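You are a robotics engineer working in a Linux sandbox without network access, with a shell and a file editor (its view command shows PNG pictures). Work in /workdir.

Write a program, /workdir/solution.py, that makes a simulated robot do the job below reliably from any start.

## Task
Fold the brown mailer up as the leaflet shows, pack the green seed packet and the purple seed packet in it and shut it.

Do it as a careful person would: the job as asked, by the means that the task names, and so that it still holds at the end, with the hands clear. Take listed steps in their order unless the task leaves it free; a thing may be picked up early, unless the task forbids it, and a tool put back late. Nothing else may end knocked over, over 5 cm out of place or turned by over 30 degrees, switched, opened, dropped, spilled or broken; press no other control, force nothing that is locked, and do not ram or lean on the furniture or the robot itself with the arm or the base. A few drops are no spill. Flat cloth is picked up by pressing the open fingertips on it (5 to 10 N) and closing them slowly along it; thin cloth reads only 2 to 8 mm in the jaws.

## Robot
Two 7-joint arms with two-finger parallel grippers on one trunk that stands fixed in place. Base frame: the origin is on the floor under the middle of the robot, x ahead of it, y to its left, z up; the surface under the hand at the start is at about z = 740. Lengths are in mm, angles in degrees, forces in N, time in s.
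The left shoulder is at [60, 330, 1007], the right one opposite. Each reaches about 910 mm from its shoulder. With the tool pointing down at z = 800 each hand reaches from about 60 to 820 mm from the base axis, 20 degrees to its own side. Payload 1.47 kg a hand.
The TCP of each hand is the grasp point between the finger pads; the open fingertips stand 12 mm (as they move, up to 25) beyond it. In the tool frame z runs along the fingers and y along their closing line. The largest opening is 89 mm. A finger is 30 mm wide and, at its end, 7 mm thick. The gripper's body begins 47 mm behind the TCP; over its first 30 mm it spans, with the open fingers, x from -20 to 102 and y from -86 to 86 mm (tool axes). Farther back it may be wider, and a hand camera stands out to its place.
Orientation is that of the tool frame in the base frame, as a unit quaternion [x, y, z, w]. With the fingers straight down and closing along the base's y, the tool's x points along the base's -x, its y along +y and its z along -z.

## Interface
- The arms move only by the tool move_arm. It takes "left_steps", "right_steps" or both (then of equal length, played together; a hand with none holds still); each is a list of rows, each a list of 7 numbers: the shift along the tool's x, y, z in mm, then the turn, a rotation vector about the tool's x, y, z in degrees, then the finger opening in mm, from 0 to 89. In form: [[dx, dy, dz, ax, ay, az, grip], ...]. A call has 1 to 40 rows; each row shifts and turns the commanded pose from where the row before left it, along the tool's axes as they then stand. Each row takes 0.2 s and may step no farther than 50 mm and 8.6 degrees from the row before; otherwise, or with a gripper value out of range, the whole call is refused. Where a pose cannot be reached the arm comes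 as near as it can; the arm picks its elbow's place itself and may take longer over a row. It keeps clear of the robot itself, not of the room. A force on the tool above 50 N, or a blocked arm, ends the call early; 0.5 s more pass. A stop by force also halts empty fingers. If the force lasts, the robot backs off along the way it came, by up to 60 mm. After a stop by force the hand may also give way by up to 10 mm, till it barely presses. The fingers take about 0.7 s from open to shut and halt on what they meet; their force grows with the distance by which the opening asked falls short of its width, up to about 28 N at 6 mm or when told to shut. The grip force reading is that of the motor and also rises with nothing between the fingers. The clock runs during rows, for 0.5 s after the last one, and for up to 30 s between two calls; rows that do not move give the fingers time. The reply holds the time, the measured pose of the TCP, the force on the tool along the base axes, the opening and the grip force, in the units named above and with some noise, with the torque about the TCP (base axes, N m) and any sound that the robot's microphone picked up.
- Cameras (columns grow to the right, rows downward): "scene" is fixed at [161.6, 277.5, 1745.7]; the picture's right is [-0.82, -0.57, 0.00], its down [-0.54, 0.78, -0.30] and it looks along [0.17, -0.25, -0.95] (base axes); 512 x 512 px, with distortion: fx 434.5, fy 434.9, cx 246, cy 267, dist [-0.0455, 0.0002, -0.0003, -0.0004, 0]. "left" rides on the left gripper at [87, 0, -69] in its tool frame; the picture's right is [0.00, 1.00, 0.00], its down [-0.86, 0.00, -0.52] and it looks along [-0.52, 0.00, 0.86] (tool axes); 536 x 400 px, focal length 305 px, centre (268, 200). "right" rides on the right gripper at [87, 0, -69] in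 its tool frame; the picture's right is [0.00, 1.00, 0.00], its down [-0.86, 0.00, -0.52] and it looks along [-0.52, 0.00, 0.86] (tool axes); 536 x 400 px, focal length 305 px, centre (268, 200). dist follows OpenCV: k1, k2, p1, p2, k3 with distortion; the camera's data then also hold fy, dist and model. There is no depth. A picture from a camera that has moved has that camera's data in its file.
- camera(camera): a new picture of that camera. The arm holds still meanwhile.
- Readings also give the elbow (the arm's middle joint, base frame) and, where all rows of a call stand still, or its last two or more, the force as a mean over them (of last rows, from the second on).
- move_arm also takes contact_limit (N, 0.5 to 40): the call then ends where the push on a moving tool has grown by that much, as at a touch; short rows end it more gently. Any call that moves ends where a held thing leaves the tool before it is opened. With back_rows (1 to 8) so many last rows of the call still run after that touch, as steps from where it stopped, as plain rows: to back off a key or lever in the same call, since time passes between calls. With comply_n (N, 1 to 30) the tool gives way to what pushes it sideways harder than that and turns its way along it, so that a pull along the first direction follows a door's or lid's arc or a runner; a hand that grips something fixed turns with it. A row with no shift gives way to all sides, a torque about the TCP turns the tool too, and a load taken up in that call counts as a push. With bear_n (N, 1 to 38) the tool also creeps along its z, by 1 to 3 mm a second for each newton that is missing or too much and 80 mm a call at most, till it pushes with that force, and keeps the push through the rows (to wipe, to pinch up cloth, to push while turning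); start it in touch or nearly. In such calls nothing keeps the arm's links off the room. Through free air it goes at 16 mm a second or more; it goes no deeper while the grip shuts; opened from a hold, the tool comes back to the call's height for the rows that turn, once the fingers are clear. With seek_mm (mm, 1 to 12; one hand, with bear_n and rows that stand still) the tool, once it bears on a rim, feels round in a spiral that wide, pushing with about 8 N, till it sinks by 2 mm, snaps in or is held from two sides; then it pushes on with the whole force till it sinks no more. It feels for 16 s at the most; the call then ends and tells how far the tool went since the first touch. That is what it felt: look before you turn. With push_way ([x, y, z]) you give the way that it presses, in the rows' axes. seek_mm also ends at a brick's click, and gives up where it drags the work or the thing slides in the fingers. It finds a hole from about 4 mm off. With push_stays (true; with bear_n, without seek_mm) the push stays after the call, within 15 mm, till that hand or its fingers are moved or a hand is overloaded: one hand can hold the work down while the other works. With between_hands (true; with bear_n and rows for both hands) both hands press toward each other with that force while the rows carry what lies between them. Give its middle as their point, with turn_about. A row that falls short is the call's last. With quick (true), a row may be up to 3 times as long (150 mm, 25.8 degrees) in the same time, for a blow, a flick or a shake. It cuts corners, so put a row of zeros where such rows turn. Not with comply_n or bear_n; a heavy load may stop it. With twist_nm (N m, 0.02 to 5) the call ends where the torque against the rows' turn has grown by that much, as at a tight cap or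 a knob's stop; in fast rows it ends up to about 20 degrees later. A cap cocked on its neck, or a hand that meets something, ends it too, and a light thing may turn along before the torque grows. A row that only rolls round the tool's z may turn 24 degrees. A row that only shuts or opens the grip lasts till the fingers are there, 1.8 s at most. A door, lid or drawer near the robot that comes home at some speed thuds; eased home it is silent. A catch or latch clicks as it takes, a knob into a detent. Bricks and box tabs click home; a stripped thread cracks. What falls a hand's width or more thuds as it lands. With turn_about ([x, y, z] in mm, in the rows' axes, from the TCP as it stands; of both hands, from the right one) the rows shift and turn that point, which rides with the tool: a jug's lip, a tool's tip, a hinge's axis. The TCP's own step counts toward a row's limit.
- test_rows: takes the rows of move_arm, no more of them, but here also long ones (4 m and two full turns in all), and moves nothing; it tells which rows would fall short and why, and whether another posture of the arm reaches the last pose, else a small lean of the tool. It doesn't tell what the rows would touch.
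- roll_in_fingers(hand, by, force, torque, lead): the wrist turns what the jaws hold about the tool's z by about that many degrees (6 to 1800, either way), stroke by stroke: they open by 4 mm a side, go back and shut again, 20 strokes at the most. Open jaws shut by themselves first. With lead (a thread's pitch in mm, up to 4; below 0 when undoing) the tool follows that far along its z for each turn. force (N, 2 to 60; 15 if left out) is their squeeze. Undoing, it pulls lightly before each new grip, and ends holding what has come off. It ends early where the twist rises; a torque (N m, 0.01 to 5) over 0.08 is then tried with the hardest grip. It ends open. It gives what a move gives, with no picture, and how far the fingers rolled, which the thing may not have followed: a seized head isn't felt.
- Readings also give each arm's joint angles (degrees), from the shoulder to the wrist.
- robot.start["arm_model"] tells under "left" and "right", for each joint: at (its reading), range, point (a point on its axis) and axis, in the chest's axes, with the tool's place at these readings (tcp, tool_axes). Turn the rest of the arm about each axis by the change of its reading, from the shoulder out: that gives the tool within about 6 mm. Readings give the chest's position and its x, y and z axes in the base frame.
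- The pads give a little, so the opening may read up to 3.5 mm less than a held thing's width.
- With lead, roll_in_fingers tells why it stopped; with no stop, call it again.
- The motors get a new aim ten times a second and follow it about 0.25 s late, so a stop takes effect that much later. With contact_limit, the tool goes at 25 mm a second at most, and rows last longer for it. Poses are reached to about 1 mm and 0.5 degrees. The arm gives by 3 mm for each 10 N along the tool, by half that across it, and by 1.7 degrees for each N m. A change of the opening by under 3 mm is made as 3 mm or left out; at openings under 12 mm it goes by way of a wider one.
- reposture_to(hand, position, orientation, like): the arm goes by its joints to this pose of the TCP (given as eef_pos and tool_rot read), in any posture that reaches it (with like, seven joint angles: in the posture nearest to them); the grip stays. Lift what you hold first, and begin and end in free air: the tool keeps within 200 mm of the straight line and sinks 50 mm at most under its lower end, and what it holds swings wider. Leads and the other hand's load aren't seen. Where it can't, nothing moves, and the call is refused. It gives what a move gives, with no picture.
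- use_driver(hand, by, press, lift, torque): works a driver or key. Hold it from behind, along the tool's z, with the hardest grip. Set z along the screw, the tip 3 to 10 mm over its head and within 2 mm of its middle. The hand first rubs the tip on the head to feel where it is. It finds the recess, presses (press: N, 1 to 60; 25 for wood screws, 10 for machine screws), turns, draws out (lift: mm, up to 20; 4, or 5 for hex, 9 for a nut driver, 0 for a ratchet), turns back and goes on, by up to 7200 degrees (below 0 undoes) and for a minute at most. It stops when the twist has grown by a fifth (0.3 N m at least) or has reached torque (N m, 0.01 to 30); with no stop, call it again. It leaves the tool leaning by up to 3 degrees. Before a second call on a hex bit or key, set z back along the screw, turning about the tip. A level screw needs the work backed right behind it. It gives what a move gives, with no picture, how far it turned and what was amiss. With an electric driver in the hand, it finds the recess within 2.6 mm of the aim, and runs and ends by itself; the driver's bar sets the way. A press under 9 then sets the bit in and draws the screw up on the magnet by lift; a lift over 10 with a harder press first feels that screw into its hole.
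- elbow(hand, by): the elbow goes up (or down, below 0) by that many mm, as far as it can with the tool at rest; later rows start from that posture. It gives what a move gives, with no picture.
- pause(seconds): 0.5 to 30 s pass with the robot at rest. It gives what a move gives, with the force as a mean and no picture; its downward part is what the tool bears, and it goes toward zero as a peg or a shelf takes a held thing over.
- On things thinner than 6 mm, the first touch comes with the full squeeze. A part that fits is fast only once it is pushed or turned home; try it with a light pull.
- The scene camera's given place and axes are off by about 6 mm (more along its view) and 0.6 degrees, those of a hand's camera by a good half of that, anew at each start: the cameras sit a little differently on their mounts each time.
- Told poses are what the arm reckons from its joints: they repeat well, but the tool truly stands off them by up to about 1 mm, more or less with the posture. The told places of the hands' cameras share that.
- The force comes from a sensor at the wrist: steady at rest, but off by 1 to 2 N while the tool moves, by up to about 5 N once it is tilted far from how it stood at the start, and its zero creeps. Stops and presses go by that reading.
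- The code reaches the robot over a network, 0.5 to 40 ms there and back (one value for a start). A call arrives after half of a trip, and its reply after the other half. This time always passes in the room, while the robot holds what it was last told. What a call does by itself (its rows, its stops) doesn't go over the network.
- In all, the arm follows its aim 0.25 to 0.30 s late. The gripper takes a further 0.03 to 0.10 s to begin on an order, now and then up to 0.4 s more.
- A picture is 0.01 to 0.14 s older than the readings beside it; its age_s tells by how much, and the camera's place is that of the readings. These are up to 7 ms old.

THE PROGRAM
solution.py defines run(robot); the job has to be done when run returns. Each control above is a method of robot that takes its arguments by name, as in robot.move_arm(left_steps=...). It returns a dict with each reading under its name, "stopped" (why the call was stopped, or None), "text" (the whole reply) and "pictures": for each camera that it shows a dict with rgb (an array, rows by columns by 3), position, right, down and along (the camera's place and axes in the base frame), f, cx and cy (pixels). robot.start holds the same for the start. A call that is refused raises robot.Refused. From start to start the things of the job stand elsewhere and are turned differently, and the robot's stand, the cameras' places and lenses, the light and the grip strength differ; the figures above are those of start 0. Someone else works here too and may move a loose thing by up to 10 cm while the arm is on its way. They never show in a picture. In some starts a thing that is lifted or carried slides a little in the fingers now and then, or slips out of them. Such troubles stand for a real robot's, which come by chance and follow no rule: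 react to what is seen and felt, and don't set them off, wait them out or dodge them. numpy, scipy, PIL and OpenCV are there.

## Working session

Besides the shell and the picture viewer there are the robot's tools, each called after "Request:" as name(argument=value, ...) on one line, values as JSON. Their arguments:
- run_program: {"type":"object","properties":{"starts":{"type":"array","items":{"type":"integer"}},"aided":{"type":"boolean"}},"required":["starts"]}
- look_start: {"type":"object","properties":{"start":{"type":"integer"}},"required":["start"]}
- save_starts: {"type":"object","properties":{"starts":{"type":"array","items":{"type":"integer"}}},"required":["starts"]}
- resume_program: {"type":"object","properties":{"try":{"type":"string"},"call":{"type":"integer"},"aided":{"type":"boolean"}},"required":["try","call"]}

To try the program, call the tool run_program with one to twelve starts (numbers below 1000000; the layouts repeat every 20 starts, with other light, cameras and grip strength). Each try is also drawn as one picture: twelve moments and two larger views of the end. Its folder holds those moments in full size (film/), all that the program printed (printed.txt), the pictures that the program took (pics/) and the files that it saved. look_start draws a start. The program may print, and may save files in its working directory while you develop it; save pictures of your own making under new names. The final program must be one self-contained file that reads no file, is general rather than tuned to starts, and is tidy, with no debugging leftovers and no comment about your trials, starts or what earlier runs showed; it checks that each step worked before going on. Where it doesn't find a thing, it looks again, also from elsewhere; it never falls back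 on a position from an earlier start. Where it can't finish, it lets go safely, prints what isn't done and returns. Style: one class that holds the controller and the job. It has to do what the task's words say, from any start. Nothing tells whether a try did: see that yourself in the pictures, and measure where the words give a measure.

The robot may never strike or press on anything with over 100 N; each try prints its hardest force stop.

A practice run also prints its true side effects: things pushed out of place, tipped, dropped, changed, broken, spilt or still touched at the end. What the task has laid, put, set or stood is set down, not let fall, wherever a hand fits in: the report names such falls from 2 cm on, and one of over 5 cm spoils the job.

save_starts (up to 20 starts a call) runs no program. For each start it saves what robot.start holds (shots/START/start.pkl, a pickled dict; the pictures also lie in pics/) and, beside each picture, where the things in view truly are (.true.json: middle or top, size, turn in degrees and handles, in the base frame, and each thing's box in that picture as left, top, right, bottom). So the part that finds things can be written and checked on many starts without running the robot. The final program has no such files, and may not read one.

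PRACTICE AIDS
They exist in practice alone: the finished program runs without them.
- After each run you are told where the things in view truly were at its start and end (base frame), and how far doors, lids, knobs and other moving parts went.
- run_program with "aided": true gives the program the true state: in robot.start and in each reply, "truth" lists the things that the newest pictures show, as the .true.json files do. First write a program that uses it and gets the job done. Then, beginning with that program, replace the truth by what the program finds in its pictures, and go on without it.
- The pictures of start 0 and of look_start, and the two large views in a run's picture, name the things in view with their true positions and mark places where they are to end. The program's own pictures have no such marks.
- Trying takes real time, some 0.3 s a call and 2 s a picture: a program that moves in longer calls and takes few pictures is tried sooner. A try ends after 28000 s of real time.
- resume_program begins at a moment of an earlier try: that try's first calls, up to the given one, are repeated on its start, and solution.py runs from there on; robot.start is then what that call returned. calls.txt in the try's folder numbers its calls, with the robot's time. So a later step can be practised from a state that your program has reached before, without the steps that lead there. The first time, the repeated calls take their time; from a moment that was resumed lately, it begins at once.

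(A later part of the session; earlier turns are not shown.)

```bash
cd /workdir; cat src/a_geometry.py src/b_poses.py
```

```text
"""Folds a roll-end mailer from its flat blank, packs two seed packets in it and shuts it.

Lengths are in mm, angles in degrees, forces in N. A hand pose is a tuple (TCP, tool axes,
finger opening). The mailer frame has its origin on the table under the middle of the base
panel, with u toward the lid, v to the left and z up; a place is its (x, y, yaw) on the table.
"""
import re

import cv2
import numpy as np
from scipy.optimize import minimize
from scipy.spatial.transform import Rotation

SIGN = {'left': 1, 'right': -1}
OTHER = {'left': 'right', 'right': 'left'}
COLOURS = ('green', 'purple')
X, Y, Z = np.eye(3)


# ------------------------------------------------------------------------------- geometry

def vec(*values):
    return np.array(values, float)


def sind(angle):
    return np.sin(np.radians(angle))


def cosd(angle):
    return np.cos(np.radians(angle))


def unit(v):
    return v / np.maximum(np.linalg.norm(v, axis=-1, keepdims=True), 1e-9)


def dot(a, b):
    return (a * b).sum(-1)


def wrap(angle):
    return (angle + 180) % 360 - 180


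def bearing(v):
    return np.degrees(np.arctan2(v[..., 1], v[..., 0]))


def turn(axis, angle):
    """Rotation matrix about a unit axis, or a stack of them for an array of angles."""
    x, y, z = axis
    cross = np.array([[0, -z, y], [z, 0, -x], [-y, x, 0]], float)
    angle = np.asarray(angle, float)[..., None, None]
    return np.eye(3) + sind(angle) * cross + (1 - cosd(angle)) * (cross @ cross)


def turn_between(a, b):
    """Rotation vector, in the axes a, that leads from the axes a to the axes b."""
    return Rotation.from_matrix(a.T @ b).as_rotvec(degrees=True)


def between(start, goal, count):
    """Poses in equal steps from start (left out) to goal, all with the goal's opening."""
    twist = turn_between(start[1], goal[1])
    return [(start[0] + k * (goal[0] - start[0]),
             start[1] @ Rotation.from_rotvec(k * twist, degrees=True).as_matrix(), goal[2])
            for k in np.arange(1, count + 1) / count]


def steps_between(start, goal, step, sweep):
    """How many steps of at most that many mm and degrees lead from one pose to another."""
    return int(max(np.linalg.norm(goal[0] - start[0]) / step,
                   np.linalg.norm(turn_between(start[1], goal[1])) / sweep) - 1e-6) + 1


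def rows_through(poses):
    """The rows of move_arm that lead from the first pose through the others."""
    return [[*map(float, a[1].T @ (b[0] - a[0])), *map(float, turn_between(a[1], b[1])), float(b[2])]
            for a, b in zip(poses, poses[1:])]


def grid(*axes):
    return np.stack(np.meshgrid(*axes, indexing='ij'), -1).reshape(-1, len(axes)).astype(float)


def spread(points, places):
    """Mailer-frame points as they lie at each of the places, z counted from the table."""
    places = np.atleast_2d(places)
    return points @ turn(Z, -places[:, 2]) + (places * (1, 1, 0))[:, None]


def apart(places, place):
    """How far places lie from another, a degree counting as much as 2.5 mm."""
    return np.linalg.norm((places - place) * (1, 1, 2.5), axis=-1)


def sample(image, pixels, outside=0):
    """Interpolated values of an image at an array of (column, row) points."""
    flat = pixels.reshape(-1, 2).astype(np.float32)
    padded = np.pad(flat, ((0, 1000 - len(flat) % 1000), (0, 0))).reshape(-1, 1000, 2)
    values = cv2.remap(image, padded, None, cv2.INTER_LINEAR, borderValue=outside)
    return values.reshape(-1)[:len(flat)].reshape(pixels.shape[:-1])


# ----------------------------------------------------------------------------- the mailer

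def cut_pattern():
    """Panels of the blank: name -> (parent, point on the hinge, hinge axis, flat outline)."""
    def mirrored(half):
        return half + [(u, -v) for u, v in half[::-1]]

    panels = {
        'base': (None, (0, 0), X, mirrored([(-49, 78.5), (49, 78.5)])),
        'front wall': ('base', (-49, 0), Y,
                       mirrored([(-49, 75), (-109, 75), (-109, 10.5), (-101.5, 7.5), (-99, 2)])),
        'back wall': ('base', (49, 0), -Y, mirrored([(49, 75), (110, 75)])),
        'lid': ('back wall', (110, 0), -Y, mirrored([(110, 67), (204.5, 67)])),
        'flap': ('lid', (204.5, 0), -Y,
                 mirrored([(204.5, 62), (239, 62), (248, 59), (254.5, 51.5), (257.5, 42)])),
    }
    ear = [(52, 75), (52, 115), (55, 119), (91.5, 119), (106.5, 93), (107, 75)]
    wing = [(113, 67), (113.5, 77), (119.5, 90), (133, 104.5), (151, 118), (178.5, 118), (197, 67)]
    for side, s in SIGN.items():
        for name, parent, hinge, outline in (
                ('front ear', 'front wall', 75, [(-u, v) for u, v in ear]),
                ('back ear', 'back wall', 75, ear),
                ('wall', 'base', 78.5, [(-50, 78.5), (50, 78.5), (50, 139.5), (-50, 139.5)]),
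                ('rim', side + ' wall', 139.5, [(-46, 139.5), (46, 139.5), (46, 146), (-46, 146)]),
                ('inner wall', side + ' rim', 146, [(-46, 146), (46, 146), (43, 204), (-43, 204)]),
                ('wing', 'lid', 67, wing)):
            panels[f'{side} {name}'] = (parent, (0, s * hinge), s * X, [(u, s * v) for u, v in outline])
    return panels


CARD = 3.0
PANELS = cut_pattern()
NAMES = list(PANELS)
PANEL_CORNERS = [np.array([(u, v, z) for u, v in outline for z in (0, CARD)]) for *_, outline in PANELS.values()]
PLAN_CORNER = vec(-115, -210)
PACKET = vec(80, 52, 18)
LATCHED = 74  # a side whose tab is not in its slot springs back far below this angle
TUCKED = 68  # and a lid whose flap is not inside the box, below this


def draw_plan():
    """The flat blank as a 1 mm map of panel numbers, -1 beside the card."""
    plan = np.full((420, 380), -1, np.int32)
    for number, (*_, outline) in enumerate(PANELS.values()):
        cv2.fillPoly(plan, [np.round(outline - PLAN_CORNER).astype(np.int32)], number)
    return plan


PLAN = draw_plan()


def panel_at(flat):
    column, row = np.moveaxis(np.round(flat[..., :2] - PLAN_CORNER), -1, 0)
    return PLAN[np.clip(row, 0, 419).astype(int), np.clip(column, 0, 379).astype(int)]


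def outline_samples():
    """Points along all panels' edges: panel number, flat point, outward normal, flutes showing."""
    found = []
    for number, (*_, outline) in enumerate(PANELS.values()):
        corners = np.c_[outline, np.full(len(outline), CARD / 2)]
        way_round = np.sign(cv2.contourArea(np.float32(outline), True))
        for a, b in zip(corners, np.roll(corners, -1, 0)):
            count = max(1, round(np.linalg.norm(b - a) / 5))
            normal = way_round * np.cross(unit(b - a), Z)
            found += [(number, a + (b - a) * (k + 0.5) / count, normal) for k in range(count)]
    numbers, points, normals = map(np.array, zip(*found))
    return numbers, points, normals, (panel_at(points + 1.6 * normals) < 0) & (np.abs(normals[:, 0]) > 0.7)


def face_samples(spacing):
    """Points all over the panels: panel number, flat point."""
    points = grid(np.arange(-105, 260, spacing), np.arange(-200, 205, spacing), [CARD / 2])
    numbers = panel_at(points)
    return numbers[numbers >= 0], points[numbers >= 0]


EDGE_PANEL, EDGE_POINT, EDGE_NORMAL, EDGE_FLUTED = outline_samples()
FACE_PANEL, FACE_POINT = face_samples(16)


def folded(angles):
    """Rotations and shifts that take each panel from the flat blank to the given fold angles."""
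    rotations, shifts = [np.eye(3)], [np.zeros(3)]
    for name in NAMES[1:]:
        parent, hinge, axis, _ = PANELS[name]
        rotation, shift = rotations[NAMES.index(parent)], shifts[NAMES.index(parent)]
        bend, hinge = turn(axis, angles.get(name, 0)), vec(*hinge, CARD / 2)
        rotations.append(rotation @ bend)
        shifts.append(rotation @ (hinge - bend @ hinge) + shift)
    return np.array(rotations), np.array(shifts)


def carried(shape, numbers, flat_points):
    rotations, shifts = shape
    return np.einsum('nij,nj->ni', rotations[numbers], flat_points) + shifts[numbers]


def mailer_points(shape):
    return np.vstack([carried(shape, EDGE_PANEL[::2], EDGE_POINT[::2]), carried(shape, FACE_PANEL, FACE_POINT)])


def hanging_on(name):
    """Numbers of a panel and of all that are hinged to it further out."""
    return [NAMES.index(name)] + [n for child in NAMES if PANELS[child][0] == name for n in hanging_on(child)]


def card_depth(shape, eye, rays):
    """How far each ray runs from the eye till it meets card; infinite where it meets none."""
    rotations, shifts = shape
    origin = np.einsum('kji,kj->ki', rotations, eye - shifts)[:, None]
    rays = rays @ rotations
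    depth = (CARD / 2 - origin[..., 2]) / (rays[..., 2] + 1e-9)
    hit = panel_at(origin + depth[..., None] * rays) == np.arange(len(NAMES))[:, None]
    return np.where(hit & (depth > 0), depth, np.inf).min(0)


# ------------------------------------------------------------------------------- the hand

CAMERA_AT = vec(87, 0, -69)
CAMERA_AXES = np.array([Y, (-cosd(31), 0, -sind(31)), (-sind(31), 0, cosd(31))])
LINK_RADII = vec(58, 45, 45, 48, 50, 50, 42, 60, 65, 68, 68)  # of the balls that stand for an arm
CORNERS = grid((-1, 1), (-1, 1), (-1, 1))
SKIN = np.array([p for p in grid((-1, 0, 1), (-1, 0, 1), (-1, -0.5, 0, 0.5, 1)) if abs(p).max() == 1])


def reach(opening):
    """How far the fingertips stand beyond the TCP."""
    return np.sqrt(55 ** 2 - (opening / 2 - 9) ** 2) - 30


def hand_boxes(pose):
    """The hand at a pose as boxes (middles, half sizes, axes); the last is the camera."""
    def bar(start, end, half_x, half_y):
        along = vec(0, *end) - vec(0, *start)
        axes = np.column_stack([X, np.cross(unit(along), X), unit(along)])
        return vec(0, *start) + along / 2, (half_x, half_y, np.linalg.norm(along) / 2), axes

    position, axes, opening = pose
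    tip, half, square = reach(opening), opening / 2, np.eye(3)
    knuckle_y = np.interp(opening, (0, 45, 89), (46, 65, 79))
    knuckle_z = np.interp(opening, (0, 45, 89), (-38, -50, -68))
    boxes = []
    for s in (-1, 1):
        boxes += [((0, s * (half + 3), tip - 20), (15.5, 3, 20), square),
                  ((0, s * (half + 6), tip - 26), (15.5, 6, 18), square),
                  bar((s * (half + 9), tip - 44), (s * (half + 28), tip - 63), 15, 7),
                  bar((s * (half + 9), tip - 44), (s * 20, -76), 14, 6),
                  bar((s * (half + 24), tip - 61), (s * (knuckle_y + 3), knuckle_z), 7, 6),
                  bar((s * knuckle_y, knuckle_z + 4), (s * 40, -88), 7, 6)]
    boxes += [((4, 0, -70), (25, 50, 23), square), ((1, 0, -122), (35, 48, 30), square),
              ((-46, 0, -101), (13, 17, 22), square), ((0, 0, -215), (38, 38, 65), square),
              ((55, 0, -110), (6, 6, 29), turn(Y, 59)), ((88, 0, -84), (15, 15, 15), turn(Y, -31))]
    middles, sizes, turns = (np.array(part, float) for part in zip(*boxes))
    return position + middles @ axes.T, sizes, axes @ turns


def box_points(boxes, pattern=SKIN):
    middles, sizes, axes = boxes
    return (middles[:, None] + (pattern * sizes[:, None]) @ axes.transpose(0, 2, 1)).reshape(-1, 3)


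def box_distances(boxes, points):
    """Distance of each point from the nearest box; below zero inside one."""
    middles, sizes, axes = boxes
    beyond = np.abs((points.reshape(-1, 3) - middles[:, None]) @ axes) - sizes[:, None]
    distances = np.linalg.norm(np.maximum(beyond, 0), axis=-1) + np.minimum(beyond.max(-1), 0)
    return distances.min(0).reshape(points.shape[:-1])


def arm_room(boxes, links, other_boxes, other_links):
    """Room between each arm's links and the other arm with its hand."""
    gaps = (np.linalg.norm(links[..., None, :] - other_links[..., None, :, :], axis=-1) - LINK_RADII).min(-1)
    return (np.min([gaps, box_distances(boxes, other_links), box_distances(other_boxes, links)], 0) - LINK_RADII).min(-1)


def box_depth(boxes, eye, rays, margin):
    """How far each ray runs from the eye till it meets one of the boxes, grown by a margin."""
    middles, sizes, axes = boxes
    origin, rays = (eye - middles[:, None]) @ axes, rays @ axes + 1e-9
    a, b = (-sizes[:, None] - margin - origin) / rays, (sizes[:, None] + margin - origin) / rays
    enter, leave = np.minimum(a, b).max(-1), np.maximum(a, b).min(-1)
    return np.where((enter < leave) & (enter > 0), enter, np.inf).min(0)


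# ------------------------------------------------------------------------------ hand poses

def down(azimuth):
    """Tool axes with the fingers straight down and the camera on the side of the azimuth."""
    return turn(Z, azimuth) @ np.diag([1.0, -1.0, -1.0])


def lean(azimuth, tilt):
    """Rotation that leans the hand's body toward the azimuth."""
    return turn((-sind(azimuth), cosd(azimuth), 0), tilt)


def tips_at(point, axes, opening=0, toward=None, out=0):
    """Pose with the middle of the fingertips at a point.

    With toward, it is the tip of the finger that lies that way, out mm behind its pad.
    """
    aside = 0 if toward is None else (opening / 2 + out) * np.sign(axes[:, 1] @ toward)
    return vec(*point) - axes @ vec(0, aside, reach(opening)), axes, opening


def lowest_tip(pose):
    """The middle of the lowest edge of the fingertips."""
    position, axes, opening = pose
    corners = position + grid((-15, 15), (-opening / 2 - 5, opening / 2 + 5), [reach(opening)]) @ axes.T
    return corners[corners[:, 2] < corners[:, 2].min() + 2].mean(0)


def pressing(point, axes, opening):
    return vec(*point) - lowest_tip((np.zeros(3), axes, opening)), axes, opening


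def moved(pose, shift):
    return pose[0] + shift, pose[1], pose[2]


def opened(pose, opening):
    return pose[0], pose[1], opening


def swung(pose, pivot, rotation):
    return pivot + rotation @ (pose[0] - pivot), rotation @ pose[1], pose[2]


def looking(eye, target, azimuth, opening=0):
    """Pose whose camera looks from eye at target, the picture's top toward the azimuth."""
    along = unit(vec(*target) - eye)
    right = unit(np.cross(along, (cosd(azimuth), sind(azimuth), 0)))
    axes = np.array([right, np.cross(along, right), along]).T @ CAMERA_AXES
    return vec(*eye) - axes @ CAMERA_AT, axes, opening


# Poses in the mailer frame. s is +1 for the left hand or side and -1 for the right.

BASE_HOLD = pressing((42, 0, CARD), lean(0, 45) @ down(0), 89)
FRONT_HINGE = vec(-49, 0, CARD / 2)


def wall_pinch(s, full=False):
    """In a full box the fingers stay above the packets."""
    return tips_at((-49, 40 * s, 47 if full else 28), lean(90 * s, 15) @ down(90 * s))


def slide_hold(s):
    return pressing((0, 105 * s, CARD), down(0), 0)


def back_hold(s):
    return pressing((84, 45 * s, CARD), lean(90 * s, 20) @ lean(0, 25) @ down(0), 0)


def side_hold(s):
    return pressing((0, 172 * s, CARD), lean(90 * s, 12) @ down(90 * s), 60)


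def rim_hold(s):
    return tips_at((-5, 86.5 * s, 62), lean(90 * s, 20) @ down(90 * s), 60)


def front_bite(s):
    """One pad against the edge of the flat front wall."""
    return tips_at((-109, 30 * s, 0), lean(180, 2.5) @ down(-90 * s), 89, -X)


def front_push(s, angle):
    """One finger driving the front wall over: first by its edge, then on its face."""
    axes = lean(180, 20) @ down(-90 * s)
    along, under = vec(-cosd(angle), 0, sind(angle)), vec(-sind(angle), 0, -cosd(angle))
    hinge = FRONT_HINGE + Y * np.interp(angle, (60, 120), (30 * s, 0))
    if angle < 70:
        return tips_at(hinge + 60 * along + CARD / 2 * under + 12 * axes[:, 2], axes, 50, -X)
    return tips_at(hinge + 47 * along + CARD / 2 * under, axes, 24, -X)


def base_raised(pinch, angle):
    """The pinch on the front wall, with the base swung up about the back wall's crease."""
    shift = 98 * vec(1 - cosd(angle), 0, sind(angle))
    return moved(swung(pinch, FRONT_HINGE, turn(Y, 0.4 * angle)), shift)


def back_push(s, angle):
    """Shut fingers driving the back wall over: by the wing while the lid is in the way."""
    axes = lean(0, 20) @ down(90 * s)
    along, under = vec(cosd(angle), 0, sind(angle)), vec(sind(angle), 0, -cosd(angle))
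    hinge = vec(49, s * np.interp(angle, (110, 130), (95, 0)), CARD / 2) + CARD / 2 * under
    if angle < 72:
        return tips_at(hinge + 143 * along + 20 * axes[:, 2], axes, 0, -X, 12)
    radius = np.interp(angle, (110, 135), (123, 47))
    return tips_at(hinge + radius * along, axes, 0, -X, np.interp(angle, (72, 110), (12, 6)))


def back_entry(s, angle):
    """The way in under the wing."""
    return [moved(back_push(s, angle), shift) for shift in ((14, 55 * s, 10), (14, 0, 0))]


def back_retreat(s):
    return [moved(back_push(s, 135), shift) for shift in ((0, 0, 0), (50, 20 * s, 20), (105, 60 * s, 45))]


def back_righting(s):
    """From above, behind the wing, and on till the back wall stands upright."""
    behind = moved(back_push(s, 72), 14 * X)
    return [moved(behind, 50 * Z), behind, back_push(s, 85), back_push(s, 104)]


def flap_follower(angle, radius):
    """Where a fingertip 30 mm wide is while it swings a flap about an upright crease.

    Returns its distances in from the panel that bears the flap and out from the crease.
    """
    corner = -15 if angle <= 90 else 15
    return (radius * sind(angle) - CARD / 2 * cosd(angle) + corner,
            radius * cosd(angle) + CARD / 2 * sind(angle))


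def ear_push(s, end, angle):
    """end is -1 for the front ear and +1 for the back ear."""
    inward, out = flap_follower(angle, 34 if angle <= 90 else np.interp(angle, (135, 155), (20, 30)))
    return tips_at((end * (49 - inward), s * (79.2 + out), 10), lean(90 * s, 45) @ down(180))


def ear_entry(s, end, angle):
    return moved(ear_push(s, end, angle), (0, 25 * s, 70))


def wing_push(s, angle, lid):
    inward, out = flap_follower(angle, 34)
    give = -5 * cosd(angle) * (angle > 15) - 40 * sind(lid)
    return tips_at((49 - inward + give, s * (70.4 + out), 102), lean(90 * s, 55) @ down(180))


def side_pose(s, v, z, tilt, opening):
    """The tip of the inner finger at (v, z) in the cross-section of a side wall."""
    return tips_at((-16, s * v, z), lean(90 * s, tilt) @ down(180), opening, -s * Y, 3)


def side_sweep(s):
    """Shut fingers go under the inner wall, stand the side up and tip the inner wall inward."""
    way = ((220, 26), (187, 26), (177, 48), (152.5, 80.5), (117, 99.5), (82, 97), (67, 89), (57.5, 82), (51.5, 74.5))
    return [side_pose(s, v, z, 45, 0) for v, z in way]


def side_backed(s, v, z, tilt):
    """The inner finger at (v, z), with the outer one against the upright wall."""
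    room = 80.5 - v
    return side_pose(s, v, z, tilt, (room / cosd(tilt) if tilt > 0 else room * cosd(tilt) - (64 - z) * sind(tilt)) - 3)


def side_catch(s):
    """The open fingers stand the sprung side up again, the inner one passing over it."""
    way = ((135, 68, 5, 80), (100, 70, 8, 80), (70, 71, 11, 80), (35, 68, 12, 80), (33, 71, 12, 72),
           (33, 71, 12, 63), (33, 70, 12, 54))
    return [side_pose(s, *point) for point in way] + [side_backed(s, 33, 68, 12)]


def rim_crease(s):
    """Pressed close to the rim, the side bends at the rim's outer crease alone."""
    return [side_backed(s, v, z, 12) for v, z in ((41, 68), (49, 66), (49, 62), (48.5, 59), (48, 56), (48, 53))]


def side_roll(s):
    """The inner finger rolls the inner wall down over the ears."""
    way = ((43, 53, 9), (38, 50, 6), (36, 44, 3), (38, 35, -2), (42.5, 26, -5), (50.5, 20, -6), (58, 19, -5),
           (63, 18, -4))
    return [side_backed(s, *point) for point in way]


def side_clamp(s):
    return [tips_at((-16, s * v, 18), lean(90 * s, tilt) @ down(180)) for v, tilt in ((73.5, -3.5), (75, 0))]


def over_rim(s):
    return [tips_at((-18, 74 * s, 94), down(azimuth * s)) for azimuth in (110, 90, 60, 140)]


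def upright(angle):
    """Direction in the lid's cross-section, leaning from the vertical toward the front."""
    return vec(-sind(angle), 0, cosd(angle))


LID_HINGE = vec(49, 0, 62.5)
LID_LENGTH = 94.5


def flap_pinch(s, lid, tilt, opening=0):
    point = LID_HINGE + LID_LENGTH * upright(lid) + 22 * upright(tilt) + 5 * s * Y
    return tips_at(point, lean(180, tilt) @ down(90 * s), opening)


def lid_push(lid):
    """Shut fingers behind the lid."""
    u, _, z = LID_HINGE + 80 * upright(lid) + CARD / 2 * upright(lid - 90)
    return tips_at((max(u, 50.5 - LID_LENGTH * sind(lid)) + 15.5, 0, z), down(0))


def tuck_grip(s, lid, flap, tilt, radius=35, slack=0):
    """One fingertip on the flap and the other on the lid, so that the opening sets the bend."""
    point = LID_HINGE + LID_LENGTH * upright(lid) + radius * upright(lid + flap) \
        + CARD / 2 * upright(lid + flap - 90)
    normal = upright(lid - 90)
    opening = (CARD / 2 - (point - LID_HINGE) @ normal) / (upright(tilt - 90) @ normal)
    point = point + slack / 2 * upright(tilt + 90) + 5 * s * Y
    return tips_at(point, lean(180, tilt) @ down(90 * s), min(89, opening + slack), -X)


def tuck_way(s, lid=0):
    """The flap is bent past the square, so that its end comes down inside the front wall."""
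    way = ((33, 76, -14), (37, 89, -5), (42, 102, 3), (47, 113, 10), (53, 117, 15), (59, 116, 18),
           (64, 112, 20, 32))
    return [tuck_grip(s, *point) for point in way if point[0] > min(lid, 50) - 3]


def lid_press(s, lid, radius, tilt):
    """The back finger on the lid, the front finger clear of the front wall."""
    point = LID_HINGE + radius * upright(lid) + CARD / 2 * upright(lid - 90) + 5 * s * Y
    return tips_at(point, lean(180, tilt) @ down(90 * s), 75, X)


def lid_way(s):
    way = ((66, 50, 20), (70, 55, 14), (76, 65, 7), (83, 75, 0), (88, 80, 0))
    return [lid_press(s, *point) for point in way]


def packet_grip(x, y, yaw, bottom, opening):
    """Fingers on the long sides of a packet; the hand leans toward its camera, clear of the lid."""
    position, axes, _ = tips_at((x, y, bottom + 7), lean(yaw, 15) @ down(yaw), PACKET[1])
    return position, axes, opening


def needs(step, s):
    """What a step asks of the mailer's place, done by the hand on the side s.

    Returns that hand's strokes, each with the pose of the hand that holds meanwhile, and the
    points under which there has to be table.
    """
    pinch, base = wall_pinch(-s, step == 'wing'), [(-40, -60), (-40, 60), (45, -60), (45, 60)]
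    wing = [moved(wing_push(s, 0, 0), (14, 40 * s, 10)), wing_push(s, 165, 0)]
    if step == 'front':
        push = [moved(front_bite(s), 70 * Z), front_bite(s)] + [front_push(s, a) for a in (15, 90, 150)]
        return [(push, BASE_HOLD)], base + [(-120, 15 * s), (-120, 45 * s)]
    if step == 'back':
        swing = [base_raised(wall_pinch(s), a) for a in (0, 50, 100)]
        push = back_entry(s, 20) + [back_push(s, a) for a in (70, 110, 145)] + back_retreat(s)[1:]
        return ([(swing, back_hold(-s)), (swing[:1], side_hold(-s)), (push, side_hold(-s))],
                base + [(-35, -175 * s), (35, -175 * s)])
    if step == 'ears':
        return [([ear_entry(s, end, -50), ear_push(s, end, -50), ear_push(s, end, 165)], pinch)
                for end in (-1, 1)], base
    if step == 'side':
        sweep = side_sweep(s)
        strokes = ([moved(sweep[0], 60 * Z), sweep[0], sweep[4], sweep[-1]],
                   side_catch(s)[::3] + side_roll(s)[2::3], back_righting(s)[::3])
        return [(stroke, pinch) for stroke in strokes], base
    if step == 'wing':
        return [(wing, pinch)], base
    if step == 'lid':
        crease = [moved(flap_pinch(s, 0, 0, 40), 50 * Z), flap_pinch(s, -90, 30)]
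        push = [moved(lid_push(-42), (12, 0, 70)), lid_push(70)]
        tuck = [tuck_grip(s, 30, 62, -20), tuck_way(s)[-1], lid_way(s)[-1]]
        return [(stroke, rim_hold(-s)) for stroke in (wing, crease, push, tuck)], base
    carry = [packet_grip(0, v, 180, z, 52) for v, z in ((165 * s, 25), (-12, 82), (0, CARD))]
    return [(carry, None)], base


# ------------------------------------------------------------------------- map of the table

CELL = 5
MAP_CORNER = vec(0, -800)
MAP_POINTS = (grid(np.arange(200), np.arange(320)) * CELL + MAP_CORNER).reshape(200, 320, 2)


def map_value(image, points):
    cells = np.round((points[..., :2] - MAP_CORNER) / CELL).astype(int)
    return image[np.clip(cells[..., 0], 0, image.shape[0] - 1), np.clip(cells[..., 1], 0, image.shape[1] - 1)]


def map_of(points):
    image = np.zeros(MAP_POINTS.shape[:2], np.uint8)
    cells = np.round((points[..., :2].reshape(-1, 2) - MAP_CORNER) / CELL).astype(int)
    image[tuple(np.clip(cells, 0, np.array(image.shape) - 1).T)] = 1
    return image > 0


def distance_to(mask):
    return CELL * cv2.distanceTransform(np.uint8(~mask), cv2.DIST_L2, 5)


def packet_points(place):
    return spread(grid(np.linspace(-40, 40, 17), np.linspace(-26, 26, 11), [PACKET[2]]), place)[0]
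```

```bash
cd /workdir; cat src/c_motion.py
```

```text
class Packer:
    """The controller and the job. A step that doesn't work out raises RuntimeError."""

    def __init__(self, robot):
        self.robot = robot
        self.reading = robot.start
        self.arms = {hand: self.read_arm(hand) for hand in SIGN}
        self.aim = {hand: self.measured(hand) for hand in SIGN}
        self.zero = {hand: np.zeros(3) for hand in SIGN}
        self.duty = dict.fromkeys(SIGN)
        self.load = dict.fromkeys(SIGN)
        self.seated = np.zeros(2)
        self.clicked = False
        self.white = {hand: np.ones(3) for hand in SIGN}
        self.mount = {hand: np.zeros(6) for hand in SIGN}
        self.table = 740.0
        self.survey_views = []
        self.blocked = np.ones(MAP_POINTS.shape[:2], bool)
        self.support = ~self.blocked
        self.heights = np.full(self.blocked.shape, 120.0)
        self.place = None
        self.angles = dict.fromkeys(NAMES, 0.0)
        self.packets = {}
        self.packed = []
        self.done = set()
        self.shunned = []

    # ------------------------------------------------------------------------- kinematics

    def read_arm(self, hand):
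        model = self.robot.start['arm_model'][hand]
        chest, axes = vec(*self.robot.start['chest position']), np.array(self.robot.start['chest axes'])
        return dict(at=vec(*model['at']), range=np.array(model['range']),
                    point=np.array(model['point']) @ axes + chest, axis=unit(np.array(model['axis']) @ axes),
                    tcp=vec(*model['tcp']) @ axes + chest, tool=(np.array(model['tool_axes']) @ axes).T)

    def forward(self, hand, joints):
        """TCPs, tool axes, and points and directions of the joints' axes, for rows of joint angles."""
        arm = self.arms[hand]
        rotation, shift = np.tile(np.eye(3), (len(joints), 1, 1)), np.zeros((len(joints), 3))
        points, axes = [], []
        for point, axis, angle in zip(arm['point'], arm['axis'], (joints - arm['at']).T):
            points.append(rotation @ point + shift)
            axes.append(rotation @ axis)
            rotation = rotation @ turn(axis, angle)
            shift = points[-1] - rotation @ point
        return rotation @ arm['tcp'] + shift, rotation @ arm['tool'], np.stack(points, 1), np.stack(axes, 1)

    def solve(self, hand, positions, tools):
        """Joint angles with the elbow up for rows of tool poses, and the degrees they have to spare."""
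        arm = self.arms[hand]
        joints = np.tile(vec(0, 0, 0, 110, 0, 70, 0), (len(positions), 1))
        joints[:, 0] = bearing(positions - 250 * tools[:, :, 2] - arm['point'][0]) * np.sign(arm['axis'][0, 2])
        _, now, _, axes = self.forward(hand, joints)
        joints[:, 6] = np.degrees(np.arctan2(dot(np.cross(now[:, :, 0], tools[:, :, 0]), axes[:, 6]),
                                             dot(now[:, :, 0], tools[:, :, 0])))
        used = [0, 1, 3, 4, 5, 6]
        for _ in range(16):
            tcp, now, points, axes = self.forward(hand, joints)
            miss = np.c_[(positions - tcp) / 300, Rotation.from_matrix(tools @ now.transpose(0, 2, 1)).as_rotvec()]
            slopes = np.concatenate([np.cross(axes, tcp[:, None] - points) / 300, axes], 2)[:, used]
            change = np.degrees(np.linalg.solve(slopes @ slopes.transpose(0, 2, 1) + 1e-3 * np.eye(6),
                                                slopes @ miss[..., None])[..., 0])
            joints[:, used] += change * np.minimum(1, 20 / (np.abs(change).max(1, keepdims=True) + 1e-9))
        joints[:, 6] = wrap(joints[:, 6])
        # The elbow must not come straight, nor the wrist in line with the forearm.
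        low = np.maximum(arm['range'][:, 0], (-180, -180, -180, 22, -180, 5, -180))
        spare = np.minimum(joints - low, arm['range'][:, 1] - joints).min(1)
        wrist_out = np.linalg.norm((points[:, 4:] - arm['point'][0])[..., :2], axis=-1).min(1)
        sound = (np.linalg.norm(miss, axis=1) < 0.01) & (wrist_out > 150) & (points[:, 4:, 0].min(1) > 60)
        return joints, np.where(sound, spare, -1)

    def spare(self, hand, poses):
        return self.solve(hand, np.array([p[0] for p in poses]), np.array([p[1] for p in poses]))[1]

    def joints(self, hand):
        return vec(*self.reading[hand + '_joint angles'])

    def links(self, hand, joints):
        """Points along the forearm, at the flange and the elbow, and along the upper arm, for rows of joint angles."""
        _, _, points, axes = self.forward(hand, joints)
        shoulder, _, upper, elbow, wrist, _, flange = np.split(points, 7, axis=1)
        up = axes[:, 4:5] * np.sign(dot(axes[:, 4:5], elbow - wrist))[..., None]
        return np.concatenate([wrist + np.arange(0, 301, 60)[:, None] * up, flange, elbow,
                               shoulder + vec(0.3, 0.65, 1)[:, None] * (upper - shoulder)], 1)

    # ----------------------------------------------------------------------------- moving

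    def call(self, control, **arguments):
        """Calls a control of the robot, and keeps its readings and what it has heard."""
        reply = getattr(self.robot, control)(**arguments)
        self.clicked |= 'click' in reply['text']
        if 'left_eef_pos' in reply:
            self.reading = reply
        return reply

    def measured(self, hand):
        return (vec(*self.reading[hand + '_eef_pos']), Rotation.from_quat(self.reading[hand + '_tool_rot']).as_matrix(),
                float(np.clip(self.reading[hand + '_width'], 0, 89)))

    def world(self, pose, place=None):
        x, y, yaw = self.place if place is None else place
        return moved(swung(pose, np.zeros(3), turn(Z, yaw)), (x, y, self.table))

    def local(self, pose):
        x, y, yaw = self.place
        return swung(moved(pose, -vec(x, y, self.table)), np.zeros(3), turn(Z, -yaw))

    def tare(self, hand):
        self.zero[hand] = vec(*self.reading[hand + '_wrist_force'])

    def force(self, hand):
        """The force on a hand since it was tared, in the mailer's axes."""
        return turn(Z, -self.place[2]) @ (vec(*self.reading[hand + '_wrist_force']) - self.zero[hand])

    def move(self, paths, step=30, sweep=8, rest=0, limit=None):
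        """Leads hands together through base-frame poses. False if a push of limit N ended it."""
        ends = {hand: [self.aim[hand]] for hand in paths}
        for goals in zip(*paths.values()):
            count = max(steps_between(way[-1], goal, step, sweep) for way, goal in zip(ends.values(), goals))
            for way, goal in zip(ends.values(), goals):
                way += between(way[-1], goal, count)
        ends = {hand: way[1:] + way[-1:] * rest for hand, way in ends.items()}
        options = {} if limit is None else {'contact_limit': limit}
        while any(ends.values()):
            rows = {hand + '_steps': rows_through([self.aim[hand]] + way[:40]) for hand, way in ends.items()}
            self.call('move_arm', **rows, **options)
            why = self.reading['stopped'] or ('out of reach' in self.reading['text'] and 'a pose is out of reach')
            row = re.search(r'row (\d+)', why or '')
            played = int(row.group(1)) if row else 40
            self.aim.update({hand: way[:played][-1] for hand, way in ends.items()})
            if why:
                rest_of_way = {hand: way[played - 1:] or way[-1:] for hand, way in ends.items()}
                return not self.after_stop(why, paths, limit) and self.move(rest_of_way, step, sweep, 0, limit)
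            ends = {hand: way[40:] for hand, way in ends.items()}
        return True

    def after_stop(self, why, moving, limit):
        """A stop takes the push off both hands: renews the holder's. True if it was a touch."""
        meant = dict(self.aim)
        self.aim = {hand: opened(self.measured(hand), meant[hand][2]) for hand in SIGN}
        touch = bool(limit) and 'changed' in why
        if 'held thing left' in why:
            if any(self.load[hand] for hand in moving):
                raise RuntimeError('the packet slipped out of the fingers')
        elif not touch:
            if 'reach' in why or 'blocked' in why:
                self.shun_place()
            raise RuntimeError(why)
        for hand in SIGN:
            if self.duty[hand] and hand not in moving:
                self.move({hand: [meant[hand]]})
        return touch

    def shun_place(self):
        """The next try of this step is to have the mailer stand elsewhere."""
        if self.place is not None:
            self.shunned.append(self.place)

    def go(self, hand, poses, **options):
        """Leads a hand through mailer-frame poses."""
        return self.move({hand: [self.world(pose) for pose in poses]}, **options)

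    def ease(self, hand, poses, limit=12, **options):
        """The same, where nothing should resist."""
        if not self.go(hand, poses, limit=limit, **options):
            raise RuntimeError(f'the {hand} hand met something in its way')

    def nudge(self, hand, shift, **options):
        return self.go(hand, [moved(self.local(self.aim[hand]), shift)], **options)

    def set_grip(self, hand, opening):
        self.move({hand: [opened(self.aim[hand], opening)]}, rest=3)
        return self.reading[hand + '_width']

    def bear(self, hand, push, level=True):
        """Creeps until the hand presses down with that force; with level, without a side force."""
        give = vec(0.15 * level, 0.15 * level, 0.28)
        for _ in range(8):
            miss = push * Z - self.force(hand)
            if abs(miss[2]) < max(1, 0.15 * push) and np.abs(miss * give).max() < 0.7:
                return
            self.nudge(hand, np.clip(-give * miss, -4, 4))
        if abs(push - self.force(hand)[2]) > max(2, 0.4 * push):
            raise RuntimeError(f'the {hand} hand found nothing to press on')

    def clearances(self, hand, poses):
        """For each base-frame pose: the room to the mailer, the other hand, its arm and the table."""
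        other = OTHER[hand]
        mailer = np.zeros((1, 3)) if self.place is None else mailer_points(self.shape())
        fellow, links = hand_boxes(self.aim[other]), self.links(other, self.joints(other)[None])[0]
        joints, spare = self.solve(hand, np.array([p[0] for p in poses]), np.array([p[1] for p in poses]))
        heights = self.with_packets(self.heights)
        for pose, own_links, degrees in zip(poses, self.links(hand, joints), spare):
            boxes = hand_boxes(pose)
            if self.load[hand]:
                held = (pose[0] + 17 * pose[1][:, 2], PACKET / 2, pose[1] @ turn(Y, 15))
                boxes = [np.concatenate([part, [extra]]) for part, extra in zip(boxes, held)]
            corners = box_points(boxes, CORNERS)
            yield vec(box_distances(boxes, mailer).min(), box_distances(boxes, box_points(fellow)).min(),
                      arm_room(boxes, own_links, fellow, links) if degrees > 0 else -1000,
                      (corners[:, 2] - self.table - map_value(heights, corners)).min())

    def detours(self, hand, start, goal, free, thorough):
        """Ways to try: (pose after the start, pose before the goal, least height, bulge between them)."""
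        homeward = unit((self.arms[hand]['point'][0] - (start[0] + goal[0]) / 2) * (0.3, 1, 0))
        if not thorough:
            for back, height, aside in ((0, 0, 0), (0, 110, 0), (0, 180, 0), (70, 0, 0), (70, 180, 0), (0, 260, 0),
                                        (0, 180, 110), (70, 260, 0), (70, 180, 110), (0, 260, 110), (70, 260, 110)):
                out, into = (moved(p, -back * (p[0][2] < self.table + 180) * p[1][:, 2]) for p in (start, goal))
                yield out, into, height, aside * homeward
            return
        chance = np.random.default_rng(0)
        shifts = chance.uniform((-150, -150, 0), (150, 150, 120), (30, 3))
        outs, intos = ([end] + [moved(end, shift) for shift in shifts if free([end, moved(end, shift)])]
                       for end in (start, goal))
        for _ in range(80):
            yield (outs[chance.integers(len(outs))], intos[chance.integers(len(intos))],
                   chance.choice((0, 0, 180, 260, 320)), chance.uniform(0, 150) * homeward + chance.uniform(0, 60) * Z)

    def route(self, hand, goal, thorough=False):
        """A free way to a base-frame pose, or None. The wrist turns as its joints allow."""
        start, first = self.aim[hand], self.joints(hand)
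        last, spare = self.solve(hand, goal[0][None], goal[1][None])
        at_start, at_goal = self.clearances(hand, [start, goal])
        if spare[0] < 3 or (at_goal[:3] < (0, 0, 12)).any():
            return None

        def free(way):
            # A hand that starts or ends in a tight spot may be as close on its way out or in.
            poses = [p for a, b in zip(way, way[1:]) for p in between(a, b, steps_between(a, b, 25, 15))]
            for pose, room in zip(poses, self.clearances(hand, poses)):
                allowed = [ends - 3 + 0.15 * np.linalg.norm(pose[0] - end[0])
                           for ends, end in ((at_start, start), (at_goal, goal))]
                if (room < np.minimum(14, np.minimum(*allowed))).any():
                    return False
            return True

        shares = np.linspace(0, 1, 11)
        tools = self.forward(hand, first + shares[:, None] * (last - first))[1]
        tools = [start[1], *Rotation.from_matrix(tools[1:-1]).as_matrix(), goal[1]]
        for out, into, height, bulge in self.detours(hand, start, goal, free, thorough):
            a, b = (p + max(0, self.table + height - p[2]) * Z for p in (out[0], into[0]))
            way = [(a + k * (b - a) + min(1, 4 * k, 4 - 4 * k) * bulge, tool, goal[2] if k else start[2])
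                   for k, tool in zip(shares, tools)]
            way = [start, out, *way, into, goal]
            if free(way):
                way = [pose for before, pose in zip(way, way[1:])
                       if np.linalg.norm(pose[0] - before[0]) > 0.1 or pose[1] is not before[1]] or [goal]
                if 'fall short' not in self.call('test_rows', **{hand + '_steps': rows_through([start] + way)})['text']:
                    return way
        return None

    def travel(self, hand, *goals):
        """Takes a hand through free air to the first of the base-frame poses that it can get to."""
        for thorough in (False, False, True):
            way = next(filter(None, (self.route(hand, goal, thorough) for goal in goals)), None)
            if way:
                self.move({hand: way}, step=25 if self.load[hand] else 45, sweep=8.5)
                self.straighten(hand, way[-1])
                self.aim[hand] = opened(self.measured(hand), way[-1][2])
                return
            if not self.duty[OTHER[hand]]:
                self.withdraw(OTHER[hand])
        self.shun_place()
        raise RuntimeError(f'the {hand} hand finds no free way')

    def straighten(self, hand, pose):
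        """Takes the arm by its joints to a pose in free air, unless its elbow is up there already."""
        position, axes, _ = pose
        joints = self.solve(hand, position[None], axes[None])[0][0]
        if np.abs(joints - self.joints(hand)).max() > 30 and not self.load[hand]:
            self.call('reposture_to', hand=hand, position=position.tolist(), like=joints.tolist(),
                      orientation=Rotation.from_matrix(axes).as_quat().tolist())
            self.aim[hand] = opened(pose, self.aim[hand][2])

    def home(self, hand):
        return vec(330, 420 * SIGN[hand], self.table + 330), down(0), self.aim[hand][2]

    def withdraw(self, hand):
        """Takes an idle hand up and out of the way."""
        goal = self.home(hand)
        if np.linalg.norm(self.aim[hand][0] - goal[0]) > 5:
            way = self.route(hand, goal) or self.route(hand, goal, thorough=True)
            self.move({hand: way or []}, step=45, sweep=8.5)

    def back_off(self):
        """Lets go of everything and draws both hands out of the work, for a fresh try."""
        for hand in sorted(SIGN, key=lambda h: self.duty[h] is not None):
            try:
                self.aim[hand] = opened(self.measured(hand), self.aim[hand][2])
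                if self.load[hand] and self.reading[hand + '_width'] > 10:
                    self.move({hand: [moved(self.aim[hand], (self.table - self.aim[hand][0][2]) * Z)]}, limit=4)
                    self.set_grip(hand, 62)
                elif self.aim[hand][2] < 10 and self.reading[hand + '_width'] > 1.5:
                    self.set_grip(hand, self.reading[hand + '_width'] + 18)
                self.load[hand] = self.duty[hand] = None
                position, axes, _ = self.aim[hand]
                if position[2] < self.table + 200:
                    self.move({hand: [moved(self.aim[hand], 35 * Z - 50 * axes[:, 2])]}, step=12)
            except (RuntimeError, self.robot.Refused) as trouble:
                print(f'backing off: {trouble}')
            self.load[hand] = self.duty[hand] = None
```

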